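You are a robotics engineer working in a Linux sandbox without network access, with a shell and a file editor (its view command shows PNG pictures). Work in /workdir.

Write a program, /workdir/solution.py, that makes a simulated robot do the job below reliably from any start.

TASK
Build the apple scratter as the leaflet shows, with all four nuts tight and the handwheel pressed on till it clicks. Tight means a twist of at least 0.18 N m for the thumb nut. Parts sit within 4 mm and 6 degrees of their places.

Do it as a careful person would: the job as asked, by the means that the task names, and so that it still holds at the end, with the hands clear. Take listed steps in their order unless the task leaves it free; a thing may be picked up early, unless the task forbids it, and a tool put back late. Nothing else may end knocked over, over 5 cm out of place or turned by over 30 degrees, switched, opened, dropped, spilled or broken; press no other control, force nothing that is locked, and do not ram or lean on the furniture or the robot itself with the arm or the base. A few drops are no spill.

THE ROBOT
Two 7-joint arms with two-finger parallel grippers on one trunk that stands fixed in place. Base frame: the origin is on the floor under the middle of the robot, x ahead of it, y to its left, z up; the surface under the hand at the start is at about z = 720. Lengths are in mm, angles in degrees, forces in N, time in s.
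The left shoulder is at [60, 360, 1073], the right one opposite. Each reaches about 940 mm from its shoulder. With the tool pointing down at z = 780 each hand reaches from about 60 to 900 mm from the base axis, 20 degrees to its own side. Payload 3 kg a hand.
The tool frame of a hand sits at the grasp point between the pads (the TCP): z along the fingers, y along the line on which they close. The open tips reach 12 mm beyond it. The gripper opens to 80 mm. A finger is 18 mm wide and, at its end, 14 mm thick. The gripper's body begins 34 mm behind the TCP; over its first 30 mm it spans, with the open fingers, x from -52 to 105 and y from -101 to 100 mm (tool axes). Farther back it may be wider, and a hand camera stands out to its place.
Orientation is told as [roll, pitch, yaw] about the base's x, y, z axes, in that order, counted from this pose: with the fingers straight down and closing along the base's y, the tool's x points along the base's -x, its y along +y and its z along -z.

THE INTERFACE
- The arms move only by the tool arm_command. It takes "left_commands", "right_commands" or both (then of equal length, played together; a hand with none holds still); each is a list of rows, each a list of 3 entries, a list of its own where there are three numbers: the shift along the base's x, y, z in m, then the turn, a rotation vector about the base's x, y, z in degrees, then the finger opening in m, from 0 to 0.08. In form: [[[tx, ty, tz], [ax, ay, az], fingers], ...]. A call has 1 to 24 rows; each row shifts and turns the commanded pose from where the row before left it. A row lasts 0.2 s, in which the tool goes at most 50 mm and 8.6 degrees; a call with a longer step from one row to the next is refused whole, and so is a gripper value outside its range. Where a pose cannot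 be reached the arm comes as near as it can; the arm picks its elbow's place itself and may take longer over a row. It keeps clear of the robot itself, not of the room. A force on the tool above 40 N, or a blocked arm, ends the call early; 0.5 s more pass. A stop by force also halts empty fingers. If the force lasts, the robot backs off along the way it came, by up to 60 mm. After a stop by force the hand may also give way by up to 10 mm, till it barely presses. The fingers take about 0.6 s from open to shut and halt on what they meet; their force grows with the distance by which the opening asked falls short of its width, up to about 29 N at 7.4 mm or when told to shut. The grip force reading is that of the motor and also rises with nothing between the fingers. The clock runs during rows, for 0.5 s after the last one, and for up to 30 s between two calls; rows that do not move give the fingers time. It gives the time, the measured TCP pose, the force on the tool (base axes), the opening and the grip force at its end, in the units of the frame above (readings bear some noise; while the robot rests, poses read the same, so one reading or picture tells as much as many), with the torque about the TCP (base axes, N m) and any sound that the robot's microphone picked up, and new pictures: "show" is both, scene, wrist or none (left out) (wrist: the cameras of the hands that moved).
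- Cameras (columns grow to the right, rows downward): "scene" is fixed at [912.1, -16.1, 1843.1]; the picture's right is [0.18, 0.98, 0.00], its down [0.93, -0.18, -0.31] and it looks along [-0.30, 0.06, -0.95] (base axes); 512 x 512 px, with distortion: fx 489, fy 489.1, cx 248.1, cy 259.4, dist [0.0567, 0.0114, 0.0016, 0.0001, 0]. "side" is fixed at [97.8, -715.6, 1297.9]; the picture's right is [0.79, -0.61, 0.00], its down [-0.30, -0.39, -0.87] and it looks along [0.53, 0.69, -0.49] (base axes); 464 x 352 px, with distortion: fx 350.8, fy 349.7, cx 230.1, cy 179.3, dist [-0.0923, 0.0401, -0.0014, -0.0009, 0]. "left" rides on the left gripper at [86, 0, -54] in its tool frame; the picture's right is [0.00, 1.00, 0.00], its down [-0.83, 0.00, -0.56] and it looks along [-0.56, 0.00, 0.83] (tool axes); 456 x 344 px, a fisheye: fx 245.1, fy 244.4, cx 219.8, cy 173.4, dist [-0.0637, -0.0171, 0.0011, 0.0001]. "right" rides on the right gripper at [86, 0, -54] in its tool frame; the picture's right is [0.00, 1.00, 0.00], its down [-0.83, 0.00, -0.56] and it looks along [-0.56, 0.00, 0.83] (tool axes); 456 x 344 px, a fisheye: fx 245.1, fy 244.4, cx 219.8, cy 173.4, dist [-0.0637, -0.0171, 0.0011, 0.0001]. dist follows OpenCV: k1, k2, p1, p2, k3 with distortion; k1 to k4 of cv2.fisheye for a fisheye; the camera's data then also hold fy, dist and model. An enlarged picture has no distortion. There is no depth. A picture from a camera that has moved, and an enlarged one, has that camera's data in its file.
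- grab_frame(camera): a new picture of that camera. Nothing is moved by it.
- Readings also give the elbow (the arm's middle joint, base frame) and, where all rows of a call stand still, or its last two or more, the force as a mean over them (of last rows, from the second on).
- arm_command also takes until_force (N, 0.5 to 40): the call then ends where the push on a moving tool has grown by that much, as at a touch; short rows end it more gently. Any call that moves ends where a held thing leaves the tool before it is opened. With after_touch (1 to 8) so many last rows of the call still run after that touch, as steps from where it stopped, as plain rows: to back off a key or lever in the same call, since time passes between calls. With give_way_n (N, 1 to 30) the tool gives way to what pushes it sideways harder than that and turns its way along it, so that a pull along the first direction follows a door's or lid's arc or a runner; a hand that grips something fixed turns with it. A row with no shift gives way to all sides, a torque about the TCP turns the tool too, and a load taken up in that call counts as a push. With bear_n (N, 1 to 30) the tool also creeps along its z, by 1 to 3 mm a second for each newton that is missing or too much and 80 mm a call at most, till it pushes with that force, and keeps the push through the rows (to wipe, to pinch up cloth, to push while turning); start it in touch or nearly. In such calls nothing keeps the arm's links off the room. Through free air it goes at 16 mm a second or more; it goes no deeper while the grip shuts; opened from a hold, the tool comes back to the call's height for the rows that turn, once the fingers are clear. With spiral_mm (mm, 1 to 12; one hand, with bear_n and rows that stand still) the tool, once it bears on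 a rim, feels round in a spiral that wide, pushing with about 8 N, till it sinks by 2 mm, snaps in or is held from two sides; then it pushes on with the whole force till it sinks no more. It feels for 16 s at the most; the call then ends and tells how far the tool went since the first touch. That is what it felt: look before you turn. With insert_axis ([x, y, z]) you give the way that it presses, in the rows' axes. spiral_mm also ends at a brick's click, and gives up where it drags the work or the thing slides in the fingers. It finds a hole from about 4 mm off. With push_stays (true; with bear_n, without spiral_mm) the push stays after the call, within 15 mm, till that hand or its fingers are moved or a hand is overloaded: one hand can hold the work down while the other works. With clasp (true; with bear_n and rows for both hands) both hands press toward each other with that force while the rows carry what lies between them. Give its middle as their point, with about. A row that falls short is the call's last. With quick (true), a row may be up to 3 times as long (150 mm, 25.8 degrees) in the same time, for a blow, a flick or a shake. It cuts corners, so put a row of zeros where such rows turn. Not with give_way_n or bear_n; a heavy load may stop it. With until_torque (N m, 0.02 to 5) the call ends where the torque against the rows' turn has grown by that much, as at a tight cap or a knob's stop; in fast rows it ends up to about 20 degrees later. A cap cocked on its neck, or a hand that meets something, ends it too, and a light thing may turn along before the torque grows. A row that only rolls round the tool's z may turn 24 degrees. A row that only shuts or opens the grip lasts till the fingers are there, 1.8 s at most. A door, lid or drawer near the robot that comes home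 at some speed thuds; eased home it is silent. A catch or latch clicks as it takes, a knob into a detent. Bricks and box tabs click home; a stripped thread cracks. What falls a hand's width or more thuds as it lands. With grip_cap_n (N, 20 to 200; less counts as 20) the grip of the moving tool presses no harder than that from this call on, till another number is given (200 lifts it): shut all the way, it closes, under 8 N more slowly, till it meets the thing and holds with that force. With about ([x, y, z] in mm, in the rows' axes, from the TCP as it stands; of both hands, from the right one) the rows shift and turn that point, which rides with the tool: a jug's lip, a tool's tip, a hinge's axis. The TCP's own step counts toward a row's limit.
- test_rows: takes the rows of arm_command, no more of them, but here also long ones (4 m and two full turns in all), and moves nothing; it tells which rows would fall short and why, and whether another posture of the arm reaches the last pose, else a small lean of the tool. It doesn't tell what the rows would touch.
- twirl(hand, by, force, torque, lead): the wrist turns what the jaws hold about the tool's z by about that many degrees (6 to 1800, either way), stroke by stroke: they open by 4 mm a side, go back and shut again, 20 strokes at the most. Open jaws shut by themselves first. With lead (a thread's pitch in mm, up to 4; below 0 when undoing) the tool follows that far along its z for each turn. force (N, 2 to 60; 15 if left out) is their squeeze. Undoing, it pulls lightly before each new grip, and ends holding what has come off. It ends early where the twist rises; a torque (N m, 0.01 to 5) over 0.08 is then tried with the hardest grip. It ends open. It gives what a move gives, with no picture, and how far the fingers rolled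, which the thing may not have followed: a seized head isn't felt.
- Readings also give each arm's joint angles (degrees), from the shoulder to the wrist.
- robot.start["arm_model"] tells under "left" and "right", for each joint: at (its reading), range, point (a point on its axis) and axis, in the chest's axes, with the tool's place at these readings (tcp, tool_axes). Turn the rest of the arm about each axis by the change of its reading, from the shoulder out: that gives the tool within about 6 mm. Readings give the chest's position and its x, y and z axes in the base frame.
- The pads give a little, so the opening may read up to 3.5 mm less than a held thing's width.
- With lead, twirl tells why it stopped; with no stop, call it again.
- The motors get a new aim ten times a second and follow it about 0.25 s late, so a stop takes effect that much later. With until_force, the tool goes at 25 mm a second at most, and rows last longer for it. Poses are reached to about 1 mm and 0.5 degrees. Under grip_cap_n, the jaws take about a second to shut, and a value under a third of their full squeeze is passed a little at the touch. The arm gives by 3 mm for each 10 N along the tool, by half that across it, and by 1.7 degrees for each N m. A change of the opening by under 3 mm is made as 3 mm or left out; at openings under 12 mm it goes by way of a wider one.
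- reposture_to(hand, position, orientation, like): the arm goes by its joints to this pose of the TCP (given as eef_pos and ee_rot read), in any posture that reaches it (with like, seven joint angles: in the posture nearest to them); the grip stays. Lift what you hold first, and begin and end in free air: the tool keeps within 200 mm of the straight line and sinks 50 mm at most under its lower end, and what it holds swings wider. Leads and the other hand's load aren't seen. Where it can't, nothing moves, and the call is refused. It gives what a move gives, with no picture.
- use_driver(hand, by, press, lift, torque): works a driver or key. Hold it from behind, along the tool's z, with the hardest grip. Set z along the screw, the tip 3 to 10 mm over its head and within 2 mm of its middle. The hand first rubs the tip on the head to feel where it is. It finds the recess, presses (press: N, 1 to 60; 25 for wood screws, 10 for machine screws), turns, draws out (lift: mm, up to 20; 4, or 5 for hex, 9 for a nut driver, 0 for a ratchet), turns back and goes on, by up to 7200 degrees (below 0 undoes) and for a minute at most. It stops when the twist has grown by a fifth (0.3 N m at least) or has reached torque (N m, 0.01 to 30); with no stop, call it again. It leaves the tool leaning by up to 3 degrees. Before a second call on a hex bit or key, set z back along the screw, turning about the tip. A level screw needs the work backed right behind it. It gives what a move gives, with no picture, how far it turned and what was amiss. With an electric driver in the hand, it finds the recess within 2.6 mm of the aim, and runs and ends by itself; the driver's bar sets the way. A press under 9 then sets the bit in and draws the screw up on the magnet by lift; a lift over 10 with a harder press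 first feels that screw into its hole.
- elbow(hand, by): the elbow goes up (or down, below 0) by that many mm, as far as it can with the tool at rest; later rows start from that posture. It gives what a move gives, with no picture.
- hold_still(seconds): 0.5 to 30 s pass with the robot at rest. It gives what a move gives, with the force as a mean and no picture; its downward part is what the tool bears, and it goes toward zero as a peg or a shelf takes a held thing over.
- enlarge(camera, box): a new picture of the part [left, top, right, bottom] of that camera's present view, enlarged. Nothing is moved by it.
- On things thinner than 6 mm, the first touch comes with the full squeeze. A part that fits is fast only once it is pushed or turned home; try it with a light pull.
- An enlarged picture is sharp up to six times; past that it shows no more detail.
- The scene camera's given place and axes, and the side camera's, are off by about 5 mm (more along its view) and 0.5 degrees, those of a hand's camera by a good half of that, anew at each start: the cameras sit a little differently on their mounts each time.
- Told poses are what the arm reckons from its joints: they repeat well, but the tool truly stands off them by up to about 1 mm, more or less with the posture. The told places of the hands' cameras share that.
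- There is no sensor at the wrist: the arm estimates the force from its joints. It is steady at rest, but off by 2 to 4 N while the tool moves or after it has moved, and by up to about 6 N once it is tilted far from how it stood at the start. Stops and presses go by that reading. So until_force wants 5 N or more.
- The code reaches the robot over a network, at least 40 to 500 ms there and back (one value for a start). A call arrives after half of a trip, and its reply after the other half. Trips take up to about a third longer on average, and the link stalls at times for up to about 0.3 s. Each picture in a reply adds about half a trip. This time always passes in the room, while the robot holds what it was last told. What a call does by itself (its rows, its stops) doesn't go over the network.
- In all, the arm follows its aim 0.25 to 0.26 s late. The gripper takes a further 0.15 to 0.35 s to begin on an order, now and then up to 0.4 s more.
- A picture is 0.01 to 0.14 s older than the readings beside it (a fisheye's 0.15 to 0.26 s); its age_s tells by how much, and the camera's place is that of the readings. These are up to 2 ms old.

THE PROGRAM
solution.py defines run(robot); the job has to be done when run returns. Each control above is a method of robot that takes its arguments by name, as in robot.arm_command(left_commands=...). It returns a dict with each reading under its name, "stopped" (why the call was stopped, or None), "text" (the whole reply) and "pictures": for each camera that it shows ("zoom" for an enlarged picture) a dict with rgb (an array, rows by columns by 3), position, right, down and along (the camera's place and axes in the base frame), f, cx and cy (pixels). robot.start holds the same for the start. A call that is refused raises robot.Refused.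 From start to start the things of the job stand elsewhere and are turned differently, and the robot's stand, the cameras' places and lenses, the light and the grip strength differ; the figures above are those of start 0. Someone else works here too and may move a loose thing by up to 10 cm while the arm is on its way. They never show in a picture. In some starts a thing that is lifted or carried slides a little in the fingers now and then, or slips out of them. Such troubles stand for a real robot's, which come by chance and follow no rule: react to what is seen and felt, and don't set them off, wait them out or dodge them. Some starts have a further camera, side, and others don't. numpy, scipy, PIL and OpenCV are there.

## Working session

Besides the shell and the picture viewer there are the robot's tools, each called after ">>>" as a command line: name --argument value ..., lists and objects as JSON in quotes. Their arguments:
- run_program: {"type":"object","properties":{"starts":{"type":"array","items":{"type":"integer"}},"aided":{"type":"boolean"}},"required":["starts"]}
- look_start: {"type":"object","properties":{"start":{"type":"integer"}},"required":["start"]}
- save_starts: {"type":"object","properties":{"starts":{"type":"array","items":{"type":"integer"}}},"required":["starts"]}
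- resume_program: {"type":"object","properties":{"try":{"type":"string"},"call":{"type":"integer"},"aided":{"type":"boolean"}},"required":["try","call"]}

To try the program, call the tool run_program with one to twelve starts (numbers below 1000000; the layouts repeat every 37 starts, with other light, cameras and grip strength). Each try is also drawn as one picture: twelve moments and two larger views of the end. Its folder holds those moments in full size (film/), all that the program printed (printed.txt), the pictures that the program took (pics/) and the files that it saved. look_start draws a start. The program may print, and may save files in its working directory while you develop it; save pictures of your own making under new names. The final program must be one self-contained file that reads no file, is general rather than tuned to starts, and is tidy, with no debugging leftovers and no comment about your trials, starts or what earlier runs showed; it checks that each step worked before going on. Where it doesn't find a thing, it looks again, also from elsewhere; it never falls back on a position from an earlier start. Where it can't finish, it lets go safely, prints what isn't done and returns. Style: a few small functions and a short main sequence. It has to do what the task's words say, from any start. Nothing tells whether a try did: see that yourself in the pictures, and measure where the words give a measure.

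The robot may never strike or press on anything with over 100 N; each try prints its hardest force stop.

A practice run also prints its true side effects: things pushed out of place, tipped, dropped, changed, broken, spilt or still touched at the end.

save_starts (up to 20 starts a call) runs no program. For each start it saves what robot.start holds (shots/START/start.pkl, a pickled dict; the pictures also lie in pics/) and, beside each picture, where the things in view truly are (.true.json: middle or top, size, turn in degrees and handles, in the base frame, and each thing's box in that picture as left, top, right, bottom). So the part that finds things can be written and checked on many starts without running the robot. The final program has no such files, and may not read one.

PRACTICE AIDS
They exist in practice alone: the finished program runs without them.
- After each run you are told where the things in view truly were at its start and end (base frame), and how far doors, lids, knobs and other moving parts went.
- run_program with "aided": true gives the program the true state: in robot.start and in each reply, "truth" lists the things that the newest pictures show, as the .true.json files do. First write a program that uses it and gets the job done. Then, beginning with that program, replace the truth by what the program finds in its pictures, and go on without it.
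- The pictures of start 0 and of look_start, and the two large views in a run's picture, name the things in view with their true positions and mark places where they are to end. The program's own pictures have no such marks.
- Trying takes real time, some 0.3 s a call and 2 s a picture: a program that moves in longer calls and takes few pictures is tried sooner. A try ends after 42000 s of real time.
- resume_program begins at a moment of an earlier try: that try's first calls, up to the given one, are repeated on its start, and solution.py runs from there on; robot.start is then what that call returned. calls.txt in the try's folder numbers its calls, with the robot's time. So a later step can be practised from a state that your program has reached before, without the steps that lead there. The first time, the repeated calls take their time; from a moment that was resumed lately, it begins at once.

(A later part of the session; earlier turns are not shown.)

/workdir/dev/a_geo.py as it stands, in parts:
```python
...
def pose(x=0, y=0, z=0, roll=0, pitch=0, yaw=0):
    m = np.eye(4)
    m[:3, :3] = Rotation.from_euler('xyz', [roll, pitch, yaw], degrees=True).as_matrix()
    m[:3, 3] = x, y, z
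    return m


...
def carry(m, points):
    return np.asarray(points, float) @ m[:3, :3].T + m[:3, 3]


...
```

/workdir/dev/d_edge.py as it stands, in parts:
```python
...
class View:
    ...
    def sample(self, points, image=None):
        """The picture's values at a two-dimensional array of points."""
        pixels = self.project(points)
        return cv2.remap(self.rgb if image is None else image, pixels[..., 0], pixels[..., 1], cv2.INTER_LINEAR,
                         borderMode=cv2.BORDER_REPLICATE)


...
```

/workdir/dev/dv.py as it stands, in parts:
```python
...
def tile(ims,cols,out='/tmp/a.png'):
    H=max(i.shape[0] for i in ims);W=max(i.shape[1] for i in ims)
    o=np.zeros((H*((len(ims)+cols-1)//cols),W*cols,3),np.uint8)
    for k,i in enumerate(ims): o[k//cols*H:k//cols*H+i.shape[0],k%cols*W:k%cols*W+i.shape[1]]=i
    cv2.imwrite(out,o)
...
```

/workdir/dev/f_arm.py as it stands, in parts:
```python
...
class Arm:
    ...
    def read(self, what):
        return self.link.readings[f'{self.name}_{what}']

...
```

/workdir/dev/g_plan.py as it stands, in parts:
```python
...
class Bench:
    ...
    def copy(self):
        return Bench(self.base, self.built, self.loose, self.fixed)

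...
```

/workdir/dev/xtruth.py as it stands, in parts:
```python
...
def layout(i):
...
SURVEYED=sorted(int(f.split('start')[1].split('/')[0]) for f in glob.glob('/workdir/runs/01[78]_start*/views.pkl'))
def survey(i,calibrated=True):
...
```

```bash
cd /workdir && cat dev/f_arm.py dev/g_plan.py
```

```text
# ---------------------------------------------------------------- the arms

def split(tool):
    """A tool pose as its place, its lean from straight down (a level rotation vector) and its yaw."""
    axis = np.cross(-EZ, tool[:3, 2])
    lean = unit(axis) * np.degrees(np.arccos(np.clip(-tool[2, 2], -1, 1)))
    return np.r_[tool[:3, 3], lean[:2], heading(inv(nudge(np.r_[0, 0, 0, lean])) @ tool @ DOWN)]


def join(v):
    return nudge(np.r_[v[:5], 0]) @ pose(yaw=v[5]) @ DOWN


class Link:
    """The robot and its latest readings."""

    def __init__(self, robot):
        self.robot, self.readings = robot, dict(robot.start)

    def call(self, name, **arguments):
        reply = getattr(self.robot, name)(**arguments)
        self.readings.update(reply)
        return reply


class Arm:
    def __init__(self, link, name):
        self.link, self.name = link, name
        self.side = 1 if name == 'left' else -1
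        model = link.robot.start['arm_model'][name]
        self.shoulder = np.add(model['point'][0], link.robot.start['chest position'])
        self.lens = link.robot.start['pictures'][name]
        self.mount_error = Item([], np.eye(4), (3, 3, 3, 0.4, 0.4, 0.4))
        self.opening, self.shifts = 80.0, []

    def read(self, what):
        return self.link.readings[f'{self.name}_{what}']

    @property
    def tool(self):
        return pose(*self.read('eef_pos'), *self.read('ee_rot')) @ DOWN

    def posture(self, tool):
        """Roughly where the wrist and the elbow would be, with the elbow up, and the last joint's angle."""
        hub, elbow = tool[:3, 3] - 207 * tool[:3, 2], self.shoulder + 150 * EZ
        for _ in range(3):
            back = unit(np.cross(tool[:3, 2], np.cross(elbow - hub, tool[:3, 2])))
            wrist = hub + 88 * back
            span, way = np.linalg.norm(wrist - self.shoulder), unit(wrist - self.shoulder)
            out = min(327, (span ** 2 + 327 ** 2 - 393 ** 2) / (2 * span))
            elbow = self.shoulder + out * way + np.sqrt(327 ** 2 - out ** 2) * unit(EZ - way[2] * way)
        twist = self.side * np.degrees(np.arctan2(back @ tool[:3, 1], back @ tool[:3, 0]))
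        return wrist, elbow, (twist + 225) % 360 - 225

    def wound(self, tool):
        """The tool's pose split up, with the yaw counted within the last joint's range."""
        v = split(tool)
        near = np.degrees(np.arctan2(*(v[:2] - self.shoulder[:2])[::-1])) + self.side * self.posture(tool)[2]
        v[5] = near + (v[5] - near + 180) % 360 - 180
        return v

    def path(self, start, goal, pace=40.0):
        a, b = self.wound(start), self.wound(goal)
        turn = np.linalg.norm(b[3:5] - a[3:5]) + abs(b[5] - a[5])
        n = int(np.ceil(max(np.linalg.norm(b[:3] - a[:3]) / pace, turn / 8, 1)))
        shares = np.arange(1, n + 1) / n if n < 3 else np.r_[(np.arange(n) + 0.5) / n, 1]
        return [join(a + share * (b - a)) for share in shares]

    def rows(self, poses, start=None):
        poses = [self.tool if start is None else start] + list(poses)
        return [[((b[:3, 3] - a[:3, 3]) / 1000).tolist(), as_step(b @ inv(a))[3:].tolist(), self.opening / 1000]
                for a, b in zip(poses, poses[1:])]

    def send(self, poses, **options):
        """Runs through the poses; tells why the arm stopped early, if it did."""
        rows = self.rows(poses)
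        for first in range(0, len(rows), 24):
            reply = self.link.call('arm_command', **{self.name + '_commands': rows[first:first + 24]}, **options)
            if reply['stopped']:
                return reply['stopped']
        return None

    def go(self, *goals, pace=40.0, rest=1, **options):
        poses = [self.tool]
        for goal in goals:
            poses += self.path(poses[-1], goal, pace)
        return self.send(poses[1:] + poses[-1:] * rest, **options)

    def settle(self, goal, within=0.35, tries=4):
        """Brings the tool to the goal closely; a fading shake frees the joints from their friction."""
        for _ in range(tries):
            error = as_step(inv(goal) @ self.tool)
            if np.abs(error[:3]).max() < within and np.abs(error[3:]).max() < 0.6 * within:
                return
            shake = [goal @ nudge(k * np.array([1.2, 1.2, 0, 0.4, 0.4, 0.7])) for k in (1, -0.75, 0.5, -0.3, 0.15, 0, 0)]
            self.send(self.path(self.tool, goal, 10) + shake)

    def fingers(self, opening, **options):
        self.opening = opening
        self.send([self.tool] * 3, **options)
        return self.read('finger_gap')

    def view(self, picture):
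        """The told places of camera and tool differ by a steady shift, which is taken off the camera's."""
        self.shifts.append(View(picture).tool[:3, 3] - self.tool[:3, 3])
        place = picture['position'] - np.median(self.shifts, axis=0)
        return View({**picture, 'position': place}, self.mount_error, self.read('finger_gap'))

    def look(self, points=None):
        """A picture of the hand's camera; enlarged around the points, if there are any."""
        if points is None:
            return self.view(self.link.call('grab_frame', camera=self.name)['pictures'][self.name])
        camera = self.tool @ MOUNT
        wide = View({**self.lens, **dict(zip(('right', 'down', 'along', 'position'), camera[:3].T))}, self.mount_error)
        pixels, size = wide.project(points), np.array(wide.rgb.shape[1::-1])
        low, high = pixels.min(0).clip(0, size), pixels.max(0).clip(0, size)
        half = np.clip((high - low).max() / 2 + 6, 38, size[1] / 2)
        middle = np.clip((low + high) / 2, half, size - half)
        box = np.r_[middle - half, middle + half].astype(int).tolist()
        return self.view(self.link.call('enlarge', camera=self.name, box=box)['pictures']['zoom'])


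# ---------------------------------------------------------------- planning

# The leaflet's steps, and the parts' places on the base, whose name plate is at -y.
STEPS = ('dish', 'cheek', 'cheek', 'bush', 'bush', 'board', 'board', 'drum', 'rail', 'rail', 'hopper',
         'nut', 'nut', 'nut', 'nut', 'wheel')
SEATS = dict(dish=[pose(z=15)], cheek=[pose(60, 0, 20), pose(-60, 0, 20, yaw=180)],
             bush=[pose(x, 0, 94) for x in (60, -60)], board=[pose(0, y, 60) for y in (38, -38)], drum=[pose(z=113)],
             rail=[pose(x, 0, 120) for x in (60, -60)], hopper=[pose(z=142)],
             nut=[pose(x, y, 150, yaw=-90 * np.sign(y)) for x, y in RODS], wheel=[pose(89.5, 0, 113, pitch=90)])
HALF_TURNS = [pose(), pose(yaw=180)]
ALL_ROUND = [pose(yaw=yaw) for yaw in range(0, 360, 15)]
SYMMETRIES = dict(dish=HALF_TURNS, cheek=[pose()], bush=HALF_TURNS, board=HALF_TURNS, rail=HALF_TURNS, nut=ALL_ROUND,
                  drum=[pose(roll=roll) for roll in (0, 10, -10, 20, -20)], hopper=HALF_TURNS, wheel=[pose()])
SEAT_TURNS = {**SYMMETRIES, 'nut': [pose(yaw=yaw) for yaw in range(-30, 31, 15)], 'wheel': ALL_ROUND}

Hold = collections.namedtuple('Hold', 'pose opening width cost')
Move = collections.namedtuple('Move', 'score arm part hold tool goal')


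def holds(places, yaws, opening, width, leans=(0,), cost=0.0):
    """Ways to hold a part. A lean turns the tool about the fingers' line; above zero it raises the camera."""
    found = []
    for (x, y, z), yaw, lean in itertools.product(places, yaws, leans):
        sink = 12 * np.cos(np.radians(lean)) + 9 * np.sin(np.radians(abs(lean))) - 12
        where = pose(x, y, z + sink, yaw=yaw) @ pose(0.15 * lean, pitch=lean) @ DOWN
        found.append(Hold(where, opening, width, cost + abs(lean) / 20))
    return found


# Holds by which a part can go into the scratter, and further ones by which it can be moved on the table.
LEANS = (0, 10, -10, 20, -20, 30, 40)
FITTING = dict(dish=holds([(-41.2, -22, 25)], [90], 24, 3) + holds([(-41.2, 22, 25)], [-90], 24, 3)
               + holds([(0, -61.2, 25)], [0, 180], 24, 3, cost=0.5),
               cheek=holds([(0, -23, 88)], [90], 30, 20) + holds([(0, 23, 88)], [-90], 30, 20),
               bush=holds([(0, 0, 23)], [90], 38, 26), board=holds([(0, 0, 70)], [0], 22, 8),
               drum=holds([(103, 0, 0)], [0], 30, 9.8),
               rail=holds([(0, -56, 15)], [90], 32, 20) + holds([(0, -56, 15)], [-90], 32, 20, cost=1),
               hopper=holds([(0, 0, 50)], [0], 80, 77.5), nut=holds([(0, 0, 21)], [0], 38, 26.4),
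               wheel=holds([(0, 0, 22.5)], [0, 20, -20, 40, -40], 40, 26))
FETCHING = dict(dish=holds([(-41.2, y, 25) for y in (-22, 0, 22)], [90, -90], 24, 3, LEANS[:5])
                + holds([(0, -61.2, 25)], [0, 180], 24, 3, LEANS[:5]),
                cheek=holds([(0, -23, 88), (0, 23, 88)], [90, -90], 30, 20, LEANS[:5]),
                bush=holds([(0, 0, 23)], [90], 38, 26, LEANS) + holds([(0, 0, 23)], [0], 44, 28, LEANS, 3),
                rail=holds([(0, 0, 15)], [90], 32, 20, LEANS) + holds([(0, -45, 15)], [90, -90], 32, 20, LEANS, 1),
                hopper=holds([(0, -35, 50)], [0, 180], 24, 5.2, LEANS[:5]),
                nut=holds([(0, 0, 21)], [0], 38, 26.4, LEANS), board=[], drum=[],
                wheel=holds([(0, 0, 22.5)], range(0, 360, 20), 40, 26, LEANS)
                + holds([(49.5, 0, 46)], range(0, 360, 20), 30, 16, LEANS, 4))
ENOUGH, AMPLE = 3.0, 12.0


def cloud(parts):
    return np.vstack([carry(part.pose, part.shape.skin) for part in parts])


def from_line(points, a, b):
    share = np.clip((points - a) @ (b - a) / ((b - a) @ (b - a) + 1e-9), 0, 1)
    return np.linalg.norm(points - a - share[:, None] * (b - a), axis=1)


def freedom(arm, tool):
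    """How far the arm is from the end of its reach and of its last joint's range, on the scale of a clearance."""
    wrist, _, twist = arm.posture(tool)
    span = np.linalg.norm(wrist - arm.shoulder)
    return min((719 - span) / 2, (span - 170) / 3, (119 - twist) / 2, (twist + 209) / 2, AMPLE)


def room(arm, tool, opening, points, way=EZ):
    """The least clearance of hand and wrist from the points and the table, at the tool's pose and on the way there."""
    least = min(freedom(arm, tool), carry(tool, HAND[1].corners)[:, 2].min() - TABLE - 5)
    if least < 0:
        return least
    wrist, elbow, _ = arm.posture(tool)
    high = points[points[:, 2] > wrist[2] - 100]
    knuckle = wrist + 78 * unit(np.cross(tool[:3, 2], wrist - tool[:3, 3]))
    limbs = (*carry(tool, [(0, 0, -150), (0, 0, -245)]), 48), (wrist, knuckle, 54), (knuckle, elbow, 50)
    least = min(least, *(from_line(high, a, b).min(initial=999) - radius for a, b, radius in limbs))
    points = points[np.abs(points - tool[:3, 3]).max(1) < 220]
    for back in (0, 40, 80):
        local = carry(inv(tool), points - back * way)
        local = local[((local > [-70, -115, -150]) & (local < [125, 115, 25])).all(1)]
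        for shape, at in gripper(opening) if len(local) and least > 0 else ():
            least = min(least, shape.distance(carry(inv(at), local)).min())
    return least


def roomiest(arm, hold, where, turns, points, way=EZ):
    """The score and the pose of the turn that leaves most room; of equals, the one with the easiest posture."""
    options = []
    for turn in turns:
        tool = where @ turn @ hold.pose
        strain = abs(arm.posture(tool)[2] + 20) / 600 + tilt(turn) / 10 + abs(way[2] - 1) * (1 - tool[2, 0]) * 3
        options.append((room(arm, tool, hold.opening, points, way) - strain - hold.cost, where @ turn))
    return max(options, key=lambda option: option[0])


class Bench:
    """What stands where: the base, the (kind, pose on the base) built onto it, the loose parts and the fixtures."""

    def __init__(self, base, built, loose, fixed):
        self.base, self.built, self.loose, self.fixed = base, list(built), list(loose), list(fixed)

    def copy(self):
        return Bench(self.base, self.built, self.loose, self.fixed)

    def standing(self):
        return [Part('base', self.base)] + [Part(kind, self.base @ at) for kind, at in self.built] + self.fixed

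    def things(self, but=None):
        return self.standing() + [part for part in self.loose if part is not but]

    def free_seats(self, kind):
        taken = [at[:3, 3] for other, at in self.built if other == kind]
        return [seat for seat in SEATS[kind] if not any(np.linalg.norm(seat[:3, 3] - t) < 20 for t in taken)]

    def record(self, move):
        self.loose.remove(move.part)
        self.built.append((move.part.kind, inv(self.base) @ move.goal))


def takes(arms, bench, part, ways):
    """The ways to take the part up, as moves without a goal, best first."""
    points, moves = cloud(bench.things(but=part)), []
    for arm, hold in itertools.product(arms, ways):
        score, turned = roomiest(arm, hold, part.pose, SYMMETRIES[part.kind], points)
        own = carry(inv(hold.pose), part.shape.skin)
        if min(shape.distance(carry(inv(at), own)).min() for shape, at in gripper(hold.opening)) > -1.5:
            moves.append(Move(score, arm, part, hold, turned @ hold.pose, None))
    return sorted(moves, key=lambda move: -move.score)


def best_fitting(arms, bench, parts):
    """The move with most room that takes one of the parts to a free seat."""
    best, rank = None, -np.inf
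    for part in parts:
        points = cloud(bench.things(but=part))
        way = bench.base[:3, 0] if part.kind == 'wheel' else EZ
        for take, seat in itertools.product(takes(arms, bench, part, FITTING[part.kind]), bench.free_seats(part.kind)):
            if take.score + 0.1 * (take.score + AMPLE) > rank:
                score, goal = roomiest(take.arm, take.hold, bench.base @ seat, SEAT_TURNS[part.kind], points, way)
                worth = min(score, take.score) + 0.1 * (score + take.score)
                if worth > rank:
                    best, rank = take._replace(score=min(score, take.score), goal=goal), worth
    return best


def awkward(arms, bench):
    """The loose parts that will have no good way to their seats in their turn, each with the bench of that time."""
    bench = bench.copy()
    for kind in STEPS[len(bench.built):]:
        move = best_fitting(arms, bench, [part for part in bench.loose if part.kind == kind])
        if move.score < ENOUGH:
            yield move.part, bench.copy()
        bench.record(move)
```

```bash
cd /workdir && cat dev/x1.py; echo ------; cat dev/x2.py; echo ------; cat dev/x2a.py; echo -----; cat dev/x3.py; echo -----; cat dev/xdbg.py; echo -----; cat dev/xtruth.py; echo ----; cat dev/dv.py; echo ----; cat /tmp/p1.py; echo ---; cat /tmp/d1.py; cat /tmp/r.sh
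```

```text
SLOTS=dict(dish=pose(z=15),cheekR=pose(60,0,18),cheekL=pose(-60,0,18,yaw=180))
def truth(link,name):
    return [pose(*t['centre'][:2],t['foot_top_z'][0],yaw=t['yaw']) for t in link.robot.start['truth'] if t['name']==name]
FLAT=(3,3,0,0,0,3)
def calibrate(arm,base,others):
    views=[]
    for yaw in (0,80,-80,-160):
        arm.go(pose(*base[:2,3],1010,yaw=arm.side*yaw)@DOWN,rest=3)
        views.append(arm.look())
    it=single('base',base,FLAT)
    refine(views,[it],others,[arm.mount_error],rounds=(5,4,3,2,1.5,1,.7))
    print(arm.name,'mount',as_step(arm.mount_error.pose),show(it.pose),it.match)
    for v in views: dump('cal',v,[it],others)
    return it.pose
def pick(arm,kind,where,grasp,opening,others,hover=90):
    arm.opening=opening
    top=(where@grasp).copy(); top[2,3]=1010
    here=arm.tool.copy(); here[2,3]=1010
    arm.go(here,top,raised(where@grasp,hover),rest=3)
    it=single(kind,where,(3,3,.3,0,0,3))
    v=arm.look(carry(where,SHAPES[kind].corners)); search([v],it,others,np.array([4,4,0,0,0,3])); it.guess=it.pose.copy(); refine([v],[it],others)
    print(kind,'seen',show(it.pose),it.match,it.seen); dump(kind,v,[it],others)
    arm.go(raised(it.pose@grasp,25),it.pose@grasp,pace=20,rest=2); arm.settle(it.pose@grasp,.6); st(arm,'at grasp')
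    arm.fingers(0); st(arm,'closed')
    grip=inv(arm.tool)@it.pose
    grip=inhand(arm,kind,grip,others)
    arm.go(raised(arm.tool,30),pace=10,rest=3); st(arm,'lifted')
    return inhand(arm,kind,grip,others)
def inhand(arm,kind,grip,others):
    v=arm.look(carry(arm.tool@grip,SHAPES[kind].corners))
    it=Item([(SHAPES[kind],grip)],arm.tool,(2,1,2,.5,3,.7)); refine([v],[it],others,rounds=(2,1,.5))
    print('   in hand moved',as_step(inv(arm.tool)@it.pose),it.match,it.seen,'cam-tool',as_step(inv(arm.tool)@v.tool)); dump('held',v,[it],others)
    return inv(arm.tool)@it.pose@grip
def place(arm,kind,grip,base,slot,entry,placed,others):
    goal=lambda lift: raised(base@slot,lift)@inv(grip)
    here=arm.tool.copy(); top=goal(0); here[2,3]=top[2,3]=max(goal(entry+25)[2,3],raised(pose(z=900)@inv(grip),0)[2,3])
    arm.go(here,top,goal(entry+6),rest=2)
    for k in range(2):
        arm.settle(goal(entry+5))
        v=arm.look()
        b=Item([(SHAPES['base'],np.eye(4))]+placed,base,(2,2,.7,.05,.05,1)); h=Item([(SHAPES[kind],grip)],arm.tool,(.7,.3,.7,.1,1,.3))
        refine([v],[b,h],others,rounds=(2,1,.6)); dump('aim',v,[b,h],others)
        print('   base',show(b.pose),round(b.match,2),'held moved',as_step(inv(arm.tool)@h.pose),round(h.match,2))
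        base=b.pose; grip=inv(arm.tool)@h.pose@grip
    arm.settle(goal(entry+3)); print('   err',as_step(inv(goal(entry+3))@arm.tool)); st(arm,'hover')
    for lift in [entry,entry-2,entry-4][:max(1,int(entry//2))]:
        s=arm.go(goal(lift),pace=2,rest=2,until_force=6); st(arm,f'down {lift}')
        if s: break
    grip=inhand(arm,kind,grip,others)
    s=arm.go(raised(arm.tool,goal(-2)[2,3]-arm.tool[2,3]),pace=10,rest=1,until_force=8); st(arm,'down'); print('   height above slot',(inv(base@slot)@arm.tool@grip)[2,3])
    inhand(arm,kind,grip,others)
    arm.fingers(arm.read('finger_gap')+10); arm.go(raised(arm.tool,120),pace=20,rest=3)
    v=arm.look(); it=single(kind,base@slot,(2,2,2,1,1,1)); b=Item([(SHAPES['base'],np.eye(4))]+placed,base,(2,2,.7,.05,.05,1)); refine([v],[b,it],others,rounds=(2,1,.6)); dump('placed',v,[b,it],others)
    print('   placed',as_step(inv(b.pose@slot)@it.pose),it.match,'base',show(b.pose))
    placed.append((SHAPES[kind],inv(b.pose)@it.pose))
    return b.pose
def run(robot):
    link=Link(robot); L,R=Arm(link,'left'),Arm(link,'right')
    base=truth(link,'scratter base')[0]; cheeks=truth(link,'oak cheek')
    others=[(SHAPES['cheek'],c) for c in cheeks]
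    L.go(pose(400,480,1050)@DOWN)
    calibrate(R,base,others); R.go(pose(400,-480,1050)@DOWN)
    base=calibrate(L,base,others)
    placed=[]
    dish=truth(link,'pulp dish')[0]
    g=pick(L,'dish',dish,pose(-41.2,-15,25,yaw=90)@DOWN,30,others)
    base=place(L,'dish',g,base,SLOTS['dish'],3,placed,others)
    g=pick(L,'cheek',cheeks[0],pose(0,-23,88,yaw=90)@DOWN,36,others[1:],70)
    base=place(L,'cheek',g,base,SLOTS['cheekR'],ROD_TOP-18,placed,others[1:])
    g=pick(L,'cheek',cheeks[1],pose(0,23,88,yaw=-90)@DOWN,36,[],70)
    base=place(L,'cheek',g,base,SLOTS['cheekL'],ROD_TOP-18,placed,[])
    print('STATE',repr([L.mount_error.pose.round(5).tolist(),R.mount_error.pose.round(5).tolist(),base.round(5).tolist()]))
------

import json,glob
def truth1(name):
    seen={}
    for f in glob.glob('/workdir/shots/1/pics/*.true.json'):
        for t in json.load(open(f))['things']: seen[(t['name'],tuple(t['centre']))]=t
    return [pose(*t['centre'][:2],t['foot_top_z'][0],yaw=t['yaw']) for t in seen.values() if t['name']==name]
class S: pass
def wake(robot,f):
    s0=pickle.load(open('/workdir/shots/1/start.pkl','rb'))
    class Rb:
        start={**s0,**{k:v for k,v in robot.start.items() if k!='pictures'}}
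        def __getattr__(self,n): return getattr(robot,n)
    link=Link(Rb()); L,R=Arm(link,'left'),Arm(link,'right')
    d=pickle.load(open(f,'rb'))
    L.mount_error.pose,R.mount_error.pose=d['mounts']; S.base=d['base']; S.placed=d['placed']; link.count=d['count']; S.L,S.R,S.link=L,R,link; S.extra=d.get('extra')
    link.call('hold_still',seconds=0.5); L.opening=min(80,L.read('finger_gap')); R.opening=min(80,R.read('finger_gap'))
    return L,R
def save(extra=None):
    pickle.dump(dict(mounts=(S.L.mount_error.pose,S.R.mount_error.pose),base=S.base,placed=S.placed,count=S.link.count,extra=extra),open(f'state_{S.link.count}.pkl','wb')); print('saved',S.link.count)
def built(spread=(2,2,.7,.05,.05,1)): return Item([(SHAPES['base'],np.eye(4))]+[(SHAPES[k],m) for k,m in S.placed],S.base,spread)
def park(arm):
    here=arm.tool.copy(); here[2,3]=max(1010,here[2,3]); arm.go(here,pose(400,480*arm.side,1050)@DOWN)
def pick(arm,kind,where,grasp,opening,others=(),hover=70,lift=30,spread=(3,3,.3,0,0,3),rng=(4,4,0,0,0,3)):
    arm.opening=opening
    top=(where@grasp).copy(); top[2,3]=1010
    here=arm.tool.copy(); here[2,3]=1010
    arm.go(here,top,raised(where@grasp,hover),rest=3)
    it=single(kind,where,spread)
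    v=arm.look(carry(where,SHAPES[kind].corners)); search([v],it,others,np.array(rng)); it.guess=it.pose.copy(); refine([v],[it],others)
    print(kind,'seen',show(it.pose),round(it.match,2),round(it.seen,2)); dump(kind,v,[it],others)
    arm.go(raised(it.pose@grasp,25),it.pose@grasp,pace=20,rest=2); arm.settle(it.pose@grasp,.6); st(arm,'at grasp')
    arm.fingers(0); st(arm,'closed')
    grip=inv(arm.tool)@it.pose
    grip=inhand(arm,kind,grip,others)
    arm.go(raised(arm.tool,lift),pace=10,rest=3); st(arm,'lifted')
    return inhand(arm,kind,grip,others)
def inhand(arm,kind,grip,others=()):
    v=arm.look(carry(arm.tool@grip,SHAPES[kind].corners))
    it=Item([(SHAPES[kind],grip)],arm.tool,(2,1,2,.5,3,.7)); refine([v],[it],others,rounds=(2,1,.5))
    print('   in hand moved',as_step(inv(arm.tool)@it.pose),round(it.match,2),round(it.seen,2)); dump('held',v,[it],others)
    return inv(arm.tool)@it.pose@grip
def aim(arm,kind,grip,slot,entry,hover=5,others=()):
    goal=lambda lift: raised(S.base@slot,lift)@inv(grip)
    here=arm.tool.copy(); top=goal(0); here[2,3]=top[2,3]=1010
    arm.go(here,top,goal(entry+hover+1),rest=2)
    for k in range(2):
        arm.settle(goal(entry+hover))
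        v=arm.look()
        b=built(); h=Item([(SHAPES[kind],grip)],arm.tool,(.7,.3,.7,.1,1,.3))
        refine([v],[b,h],others,rounds=(2,1,.6)); dump('aim',v,[b,h],others)
        print('   base',show(b.pose),round(b.match,2),'held moved',as_step(inv(arm.tool)@h.pose),round(h.match,2))
        S.base=b.pose; grip=inv(arm.tool)@h.pose@grip
    return grip
def place(arm,kind,grip,slot,entry,others=(),wider=10):
    grip=aim(arm,kind,grip,slot,entry,others=others)
    goal=lambda lift: raised(S.base@slot,lift)@inv(grip)
    arm.settle(goal(entry+3)); print('   err',as_step(inv(goal(entry+3))@arm.tool))
    s=arm.go(goal(entry-4),pace=2,rest=2,until_force=6); st(arm,f'entered')
    if not s:
        s=arm.go(raised(arm.tool,goal(-3)[2,3]-arm.tool[2,3]),pace=5,rest=1,until_force=8); st(arm,'down')
    print('   off slot',as_step(inv(S.base@slot)@arm.tool@grip))
    grip=inhand(arm,kind,grip,others)
    if (inv(S.base@slot)@arm.tool@grip)[2,3]>4: save(grip); raise Trouble('blocked')
    arm.fingers(min(80,arm.read('finger_gap')+wider)); arm.go(raised(arm.tool,80),pace=20,rest=3)
    v=arm.look(); it=single(kind,S.base@slot,(2,2,2,1,1,1)); b=built(); refine([v],[b,it],others,rounds=(2,1,.6)); dump('placed',v,[b,it],others)
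    print('   placed',as_step(inv(b.pose@slot)@it.pose),round(it.match,2),'base',show(b.pose))
    S.placed.append((kind,slot)); S.base=b.pose; save()
------
def run(robot):
    L,R=wake(robot,'/workdir/runs/015_start1/state_432.pkl')
    R.opening=0; g=S.extra
    slot=pose(89.5,0,113)@pose(pitch=90); ax=S.base[:3,0]; Z=[0,0,0]
    for k in range(14):
        r=S.link.call('arm_command',right_commands=[[(-ax*.0012).tolist(),Z,0]]+[[Z,Z,0]]*3,left_commands=[[(ax*(.0006 if k>1 else 0)).tolist(),Z,.04]]+[[Z,Z,.04]]*3)
        print(k,'R',round((inv(S.base@slot)@R.tool@g)[2,3],2),round(np.dot(R.read('force'),ax),1),'L',carry(inv(S.base),L.tool[:3,3]),round(np.dot(L.read('force'),ax),1))
        if r.get('heard') or r['stopped']: break
    g2=inhand(R,'wheel',g); save(g)
    S.link.call('grab_frame',camera='side')
    L.opening=40; L.go(raised(L.tool@pose(z=-40),20)); R.fingers(44); R.go(R.tool@pose(z=-70),pace=15,rest=3)
    v=R.look(); b=built((2,2,1,.05,.05,1)); w=single('wheel',S.base@slot,(1,1,3,1,1,20)); refine([v],[b,w],rounds=(2,1,.6)); dump('end',v,[b,w]); print(as_step(inv(b.pose@slot)@w.pose),w.match,show(b.pose))
    R.go(raised(R.tool,100),pose(*carry(S.base,(100,-86,260)),yaw=heading(S.base)+90)@DOWN,rest=3)
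    v=R.look(carry(S.base,[(60,-30,80),(130,30,150)])); dump('top',v)
-----

def run(robot):
    link=Link(robot); L,R=Arm(link,'left'),Arm(link,'right')
    t=[t for t in robot.start['truth'] if t['name']=='scratter base']
    out=[]
    def shot(arm,tag,points=None):
        real=arm.view
        def keep(p):
            v=real(p); out.append(dict(hand=arm.name,tag=tag,picture={**v.lens,'rgb':p['rgb']},gap=arm.read('finger_gap'),tool=arm.tool,truth=link.readings.get('truth'),elbow=arm.read('elbow'),joints=arm.read('joint angles'))); return v
        arm.view=keep; arm.look(points); arm.view=real
    R.go(pose(400,-480,1080)@DOWN)
    for arm in (L,R):
        s=arm.side
        for x,y in ((360,430),(640,430),(640,110),(360,110)):
            arm.go(pose(x,s*y,1080)@DOWN,rest=3,pace=48); shot(arm,'survey')
        t=t or [t for o in out for t in o['truth'] if t['name']=='scratter base']
        base=pose(*t[0]['centre'][:2],720,yaw=t[0]['yaw'])
        if arm is L:
            for end in (-1,1):
                b=base@pose(yaw=90*end)
                goal=b@pose(190,0,290,yaw=180)@DOWN
                if 250<goal[0,3]<760:
                    arm.go(goal,rest=3,pace=48); shot(arm,f'plate{end}',carry(b,[(105,-82,0),(105,82,20)]))
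        for yaw in (80,0,-80,-160):
            arm.go(pose(*base[:2,3],1010,yaw=s*yaw)@DOWN,rest=3,pace=48); shot(arm,'cal')
        if arm is L: arm.go(pose(400,480*s,1080)@DOWN,pace=48)
    pickle.dump(out,open('views.pkl','wb'))
-----

import pickle, time
np.set_printoptions(suppress=True,precision=2,linewidth=200)
def show(m): return '(%.1f %.1f %.1f | %.2f %.2f %.2f)'%(*m[:3,3],*Rotation.from_matrix(m[:3,:3]).as_euler('xyz',degrees=True))
def draw(view,items,others=(),scale=1,label='',gamma=0.75):
    im=(255*(view.rgb[:,:,::-1]/255)**gamma).astype(np.uint8).copy()
    if scale!=1: im=cv2.resize(im,None,fx=scale,fy=scale,interpolation=cv2.INTER_CUBIC)
    for e in gather([view],items,others,2):
        w=e.nearest(np.zeros(e.count),max(0.4,e.pixel))[1]
        for q,k in zip((view.project(e.points)+.5)*scale-.5,w):
            cv2.circle(im,(int(q[0]*16),int(q[1]*16)),12,(255,255,0) if k>.4 else (255,0,255),-1,cv2.LINE_AA,4)
    cv2.putText(im,label,(3,28),0,.45,(0,255,255))
    return im
_n=[0]
def dump(name,view,items=(),others=()):
    _n[0]+=1
    cv2.imwrite(f'd{_n[0]:03d}_{name}.png',draw(view,list(items),others))
_call=Link.call
def _logged(self,name,**a):
    r=_call(self,name,**a)
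    self.count=getattr(self,'count',0)+1
    known=('stops so far','taken','stopped','text','time_s','truth','pictures','chest position','chest axes')
    skip=('eef_pos','ee_rot','_force','ft_torque','finger_gap','joint angles','_elbow','mean force',"about the tool's z of")
    extra={k:v for k,v in r.items() if k not in known and not k.startswith('stopped') and not k.endswith(skip)}
    if name not in('enlarge','test_rows') and (r.get('stopped') or extra): print(f'   [{self.count}] {name} stopped={str(r.get("stopped"))[:70]} {extra}')
    return r
Link.call=_logged
def st(arm,tag=''):
    print(f'   {tag} #{arm.link.count} t={arm.link.readings["time_s"]} {arm.name} {show(arm.tool@DOWN)} F={arm.read("force")} T={arm.read("ft_torque")} gap={arm.read("finger_gap")} grip={arm.read("grip_force")}')
-----
NAMES={'scratter base':'base','pulp dish':'dish','oak cheek':'cheek','top rail':'rail','bronze bush':'bush','breast board':'board','studded drum':'drum','green hopper':'hopper','thumb nut':'nut','red handwheel':'wheel'}
def layout(i):
    seen={}
    for f in glob.glob(f'/workdir/shots/{i}/pics/*.true.json'):
        for t in json.load(open(f))['things']: seen[(t['name'],tuple(t['centre']))]=t
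    out=[]
    for t in seen.values():
        k=NAMES[t['name']]
        out.append((k,pose(t['centre'][0],t['centre'][1]+16.5,758,yaw=-90) if k=='drum' else pose(*t['centre'][:2],t['foot_top_z'][0],yaw=t['yaw'])))
    return out
def start(i): return pickle.load(open(f'/workdir/shots/{i}/start.pkl','rb'))
SURVEYED=sorted(int(f.split('start')[1].split('/')[0]) for f in glob.glob('/workdir/runs/01[78]_start*/views.pkl'))
def survey(i,calibrated=True):
    o=pickle.load(open(glob.glob(f'/workdir/runs/01[78]_start{i}/views.pkl')[0],'rb'))
    mounts={h:Item([],np.eye(4),(3,3,3,.4,.4,.4)) for h in HANDS}
    views=[View(v['picture'],mounts[v['hand']],v['gap']) for v in o]
    for v,r in zip(views,o): v.tag,v.hand=r['tag'],r['hand']
    if calibrated:
        lay=layout(i); b=single('base',[m for k,m in lay if k=='base'][0],(3,3,0,0,0,3))
        refine([v for v in views if v.tag=='cal'],[b],[(SHAPES[k],m) for k,m in lay if k=='cheek'],list(mounts.values()),rounds=(5,4,3,2,1.5,1,.7))
    return views,mounts
WHEELS=pickle.load(open('/tmp/wheels.pkl','rb')); WH={0:(811,-305,-126),1:(814,-366,122),2:(830,-285,-9),3:(885,-255,125),5:(849,-198,115),6:(797,-452,34),7:(781,-230,62),9:(864,-229,-132),11:(813,-325,96),14:(942,-252,-84),16:(803,-402,-81),22:(807,-343,128),26:(941,-370,144),33:(665,-210,-81)}
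def bench_of(i):
    lay=layout(i); d=[m for k,m in lay if k=='drum'][0]
    w=WH.get(i) or (*WHEELS[i][:2],i*77)
    loose=[Part(k,m) for k,m in lay if k!='base']+[Part('wheel',pose(w[0],w[1],720,yaw=w[2]))]
    leaf={2:(816,32),3:(893,74)}.get(i,(d[0,3]+101,d[1,3]-16.5-209))
    fixed=[Part('leaflet',pose(*leaf,720)),Part('cradle',d)]+[Part('rack',m) for k,m in lay if k=='board']
    return Bench([m for k,m in lay if k=='base'][0],[],loose,fixed)
def fake_arms():
    class Rb: start=start(1)
    link=Link(Rb()); return [Arm(link,h) for h in HANDS]
----
import glob,pickle,json,sys,time,os
for _f in sorted(glob.glob('/workdir/dev/[a-w]_*.py')): exec(compile(open(_f).read(),_f,'exec'))
np.set_printoptions(suppress=True,precision=2,linewidth=200)
def load(f):
    if f.endswith('.pkl'): return pickle.load(open(f,'rb'))
    p={k:(np.array(v) if isinstance(v,list) else v) for k,v in json.load(open(f[:-4]+'.json')).items()}
    p['rgb']=cv2.imread(f)[:,:,::-1]; return p
def tile(ims,cols,out='/tmp/a.png'):
    H=max(i.shape[0] for i in ims);W=max(i.shape[1] for i in ims)
    o=np.zeros((H*((len(ims)+cols-1)//cols),W*cols,3),np.uint8)
    for k,i in enumerate(ims): o[k//cols*H:k//cols*H+i.shape[0],k%cols*W:k%cols*W+i.shape[1]]=i
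    cv2.imwrite(out,o)
def draw(view,items,others=(),scale=1,label='',gamma=0.75):
    im=(255*(view.rgb[:,:,::-1]/255)**gamma).astype(np.uint8).copy()
    if scale!=1: im=cv2.resize(im,None,fx=scale,fy=scale,interpolation=cv2.INTER_CUBIC)
    for e in gather([view],items,others,2):
        w=e.nearest(np.zeros(e.count),max(0.4,e.pixel))[1]
        for q,k in zip((view.project(e.points)+.5)*scale-.5,w):
            cv2.circle(im,(int(q[0]*16),int(q[1]*16)),14,(255,255,0) if k>.4 else (255,0,255),-1,cv2.LINE_AA,4)
    cv2.putText(im,label,(3,14),0,.45,(0,255,255))
    return im
def ortho(view,frame,half,size=540,grid=10,label='',gamma=0.7):
    s=size/(2*half); u=(np.arange(size)+.5)/s-half
    U,V=np.meshgrid(u,-u)
    im=view.sample(carry(frame,np.dstack([U,V,0*U])))[:,:,::-1]
    im=np.clip(255*(im/255.)**gamma,0,255).astype(np.uint8).copy()
    for g in np.arange(-(half//grid)*grid,half+1,grid):
        for g2 in np.arange(-(half//grid)*grid,half+1,grid):
            cv2.circle(im,(int((g+half)*s),int((g2+half)*s)),1,(255,255,0) if g and g2 else (255,0,255),-1)
        if g%(2*grid)==0:
            cv2.putText(im,'%d'%g,(int((g+half)*s)-8,size-3),0,.35,(0,255,255)); cv2.putText(im,'%d'%g,(0,int((half-g)*s)+3),0,.35,(0,255,255))
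    cv2.putText(im,label,(30,14),0,.5,(0,0,255))
    return im
def show(m): return '(%.1f %.1f %.1f | %.2f %.2f %.2f)'%(*m[:3,3],*Rotation.from_matrix(m[:3,:3]).as_euler('xyz',degrees=True))
----
exec(open('/workdir/dev/dv.py').read()); exec(open('/workdir/dev/xtruth.py').read())
arms=fake_arms()
def why(m,b):
    out=[f'free {freedom(m.arm,m.tool):.0f}']
    for t in b.things(but=m.part):
        r=room(m.arm,m.tool,m.hold.opening,cloud([t]))
        if r<min(4,freedom(m.arm,m.tool))-.01: out.append(f'{t.kind} {r:.0f}')
    return f'{m.arm.name[0]} lean {tilt(m.tool@DOWN):.0f} '+' '.join(out)
for i in map(int,sys.argv[1:]):
    b0=bench_of(i); b=b0.copy(); t=time.time(); line=''
    for kind in STEPS:
        m=best_fitting(arms,b,[p for p in b.loose if p.kind==kind])
        if m.score<3:
            tk=takes(arms,b,m.part,FITTING[kind])[0]
            f=takes(arms,b0,m.part,FITTING[kind]+FETCHING[kind])[0]
            if f.score<2.5 or tk.score>=3: line+=f' {kind}({m.part.pose[0,3]:.0f},{m.part.pose[1,3]:.0f})[{m.score:.0f} take {tk.score:.0f} fetch0 {f.score:.0f}: {why(f,b0)}]'
            elif kind=='cheek': line+=f' cheek[{m.score:.1f} {why(tk,b)}]'
        b.record(m)
    if line: print(i,line,flush=True)
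---
exec(open('/workdir/dev/dv.py').read()); exec(open('/workdir/dev/xtruth.py').read())
SYM=dict(base=180,dish=180,cheek=360,bush=180,board=180,drum=360,rail=180,hopper=180,nut=1e-6)
for i in (list(map(int,sys.argv[1:])) or SURVEYED):
    views,_=survey(i); views=[v for v in views if not v.tag.startswith('plate')]; lay=layout(i); known=[]; t=time.time(); line=f'{i}:'
    for kind,look in LOOKS.items():
        got=find(kind,look.count,views,known)
        for n,p in enumerate(got):
            if n>=look.count: line+=f' [extra {kind} {p.info[0]:.2f} {p.info[1]:.2f} {p.info[2]:.0f},{p.info[3]:.0f}]'; continue
            known.append(p); tr=[m for k,m in lay if k==kind]
            if not tr: line+=f' {kind} {p.pose[0,3]:.0f},{p.pose[1,3]:.0f},{heading(p.pose):.0f} ({p.info[0]:.2f} {p.info[1]:.2f})'; continue
            m=min(tr,key=lambda m:np.linalg.norm(m[:2,3]-p.pose[:2,3])); d=np.linalg.norm(m[:2,3]-p.pose[:2,3]); a=(heading(p.pose)-heading(m)+SYM[kind]/2)%SYM[kind]-SYM[kind]/2
            line+=f' {kind[:3]}({p.info[0]:.2f} {p.info[1]:.2f})!!{d:.1f},{a:.0f}' if d>2.5 or abs(a)>2.5 or p.info[0]*p.info[1]<.33 else ''
        if len(got)<look.count: line+=f' MISSING {kind}'
    print(line,f'{time.time()-t:.0f}s',flush=True)
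(python3 /tmp/d1.py 0 1 2 3 5 6 7 > /tmp/o1 2>&1 & python3 /tmp/d1.py 9 11 14 16 22 26 33 > /tmp/o2 2>&1; wait); cat /tmp/o1 /tmp/o2 | sed -E 's/ \[extra [a-z]+ 0\.[0-9]+ 0\.[0-3][0-9][^]]*\]//g; s/ wheel [^)]*\)//'
```

View /workdir/start0/pics/000_scene.png

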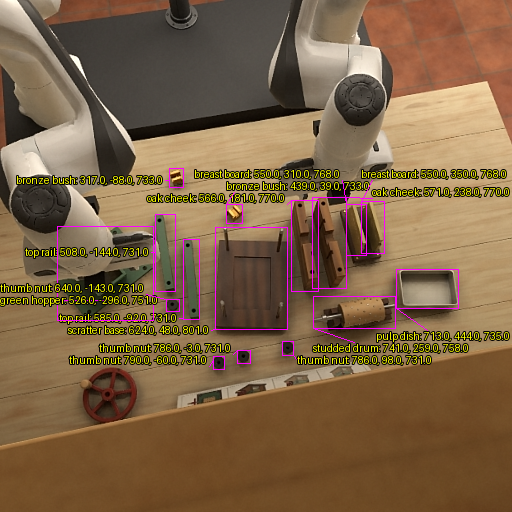

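```bash
cd /workdir && (time (python3 /tmp/p1.py 3 4 6 7 13 14 15 > /tmp/o1 2>&1 & python3 /tmp/p1.py 11 18 23 24 25 26 29 33 > /tmp/o2 2>&1; wait)); cat /tmp/o1 /tmp/o2 | sed -E 's/ cheek\[[^]]*\]//g'; ls runs; grep -h twirl runs/01[234]*/calls.txt | head -12; grep -h -B1 -A1 twirl runs/014*/calls.txt | head -20
```

```text
3  nut(829,31)[-20 take -20 fetch0 0: l lean 30 free 2] nut(847,-44)[-26 take -26 fetch0 0: r lean 40 free 10 base 2]
4  nut(826,-9)[-23 take -23 fetch0 1: r lean 40 free 8 base 3]
6  rail(791,-59)[-7 take -7 fetch0 -2: r lean 10 free -0]
7  bush(819,-34)[-15 take -15 fetch0 -1: r lean 20 free 2 base -0] drum(791,226)[2 take 2 fetch0 -1: l lean 0 free 12 cheek -1]
13  wheel(896,-132)[-35 take -35 fetch0 1: r lean 30 free 7]
14  wheel(942,-252)[-46 take -46 fetch0 -2: r lean 40 free -0]
15  nut(874,43)[-38 take -38 fetch0 -5: l lean 40 free -2] wheel(932,-237)[-42 take -42 fetch0 2: r lean 40 free 4]
11  wheel(813,-325)[-65 take 12 fetch0 12: r lean 0 free 12]
18  bush(787,10)[-5 take -5 fetch0 -5: l lean 0 free -5]
23  nut(817,-13)[-18 take -18 fetch0 -2: l lean 20 free 3 base -1]
24  drum(741,276)[2 take 2 fetch0 2: l lean 20 free 11]
25  nut(881,222)[-18 take -18 fetch0 -1: l lean 20 free 4 leaflet 0 drum -0]
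26  nut(834,-25)[-23 take -23 fetch0 -1: r lean 20 free -0] nut(914,249)[-32 take -32 fetch0 -2: l lean 30 free -1]
29  rail(619,-144)[-9 take -9 fetch0 -2: r lean 40 free 12 hopper 1]
33  nut(838,-15)[-27 take -27 fetch0 -1: r lean 20 free 1 base -0] nut(867,-84)[-28 take -28 fetch0 0: r lean 20 free 1]
003_start1
004_start1
005_start1
006_start1
007_start1
008_start1
009_start1
010_start1
011_start1
012_start1
013_start1
014_start1
015_start1
016_start1
017_start0
017_start11
017_start16
017_start22
018_start1
018_start14
018_start15
018_start2
018_start26
018_start3
018_start33
018_start4
018_start5
018_start6
018_start7
018_start9
019_start0
341 628.5 s twirl
343 630.8 s twirl
369 685.4 s twirl
371 736.3 s twirl
341 628.5 s twirl
343 630.8 s twirl
389 763.3 s twirl
391 773.1 s twirl
393 782.6 s twirl
395 801.8 s twirl
341 628.5 s twirl
343 630.8 s twirl
340 626.4 s enlarge
341 628.5 s twirl
342 628.6 s enlarge
343 630.8 s twirl
344 631.8 s hold_still
--
388 756.6 s arm_command
389 763.3 s twirl
390 766.1 s arm_command
391 773.1 s twirl
392 775.9 s arm_command
393 782.6 s twirl
394 785.4 s arm_command
395 801.8 s twirl
396 804.0 s arm_command
real	0m32.705s
user	0m52.995s
sys	0m0.295s
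```

```bash
cd /workdir && cat > /tmp/n1.py <<'E'
exec(open('/workdir/dev/dv.py').read()); exec(open('/workdir/dev/xtruth.py').read())
rows=[]
for i in SURVEYED:
    views,_=survey(i); base=[m for k,m in layout(i) if k=='base'][0]
    for v in views:
        if v.tag.startswith('plate'):
            e=int(v.tag[5:]); b=base@pose(yaw=90*e)
            Y,Z=np.meshgrid(np.arange(-82,82,.4),np.arange(24,-2,-.4))
            im=v.sample(carry(b,np.dstack([0*Y+105,Y,Z])))
            def tone(ys):
                Y,Z=np.meshgrid(ys,np.arange(7,16.)); return np.log(v.sample(carry(b,np.dstack([0*Y+105,Y,Z]))).reshape(-1,3).mean(0)+6)
            d=tone(np.arange(-36,37.))-tone(np.r_[-78:-52,53:79]*1.)
            print(i,e,d,round(d[1]-d[2],2), round(d[1]-d[0],2))
            im=np.uint8(255*(im[:,:,::-1]/255)**.7).copy(); cv2.putText(im,f'{i} {e}',(2,12),0,.4,(0,255,255)); rows.append(im)
tile(rows,2)
E
python3 /tmp/n1.py
```

```text
0 -1 [0.53 0.63 0.46] 0.17 0.09
1 -1 [0.42 0.51 0.37] 0.14 0.1
1 1 [0.08 0.07 0.08] -0.0 -0.01
2 -1 [0.47 0.57 0.39] 0.18 0.1
2 1 [0.03 0.02 0.  ] 0.01 -0.02
3 -1 [0.37 0.46 0.31] 0.15 0.08
5 -1 [0.48 0.57 0.37] 0.21 0.09
6 -1 [0.53 0.64 0.52] 0.12 0.11
7 -1 [0.46 0.58 0.42] 0.15 0.11
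9 -1 [0.37 0.46 0.34] 0.12 0.09
11 -1 [0.52 0.61 0.44] 0.18 0.1
11 1 [ 0.01  0.   -0.02] 0.02 -0.01
14 -1 [0.37 0.43 0.29] 0.15 0.07
16 1 [ 0.02 -0.01 -0.03] 0.03 -0.03
22 -1 [0.49 0.59 0.43] 0.16 0.1
22 1 [0.13 0.1  0.09] 0.01 -0.03
26 -1 [0.5  0.57 0.45] 0.12 0.07
33 -1 [0.41 0.54 0.42] 0.12 0.13
```

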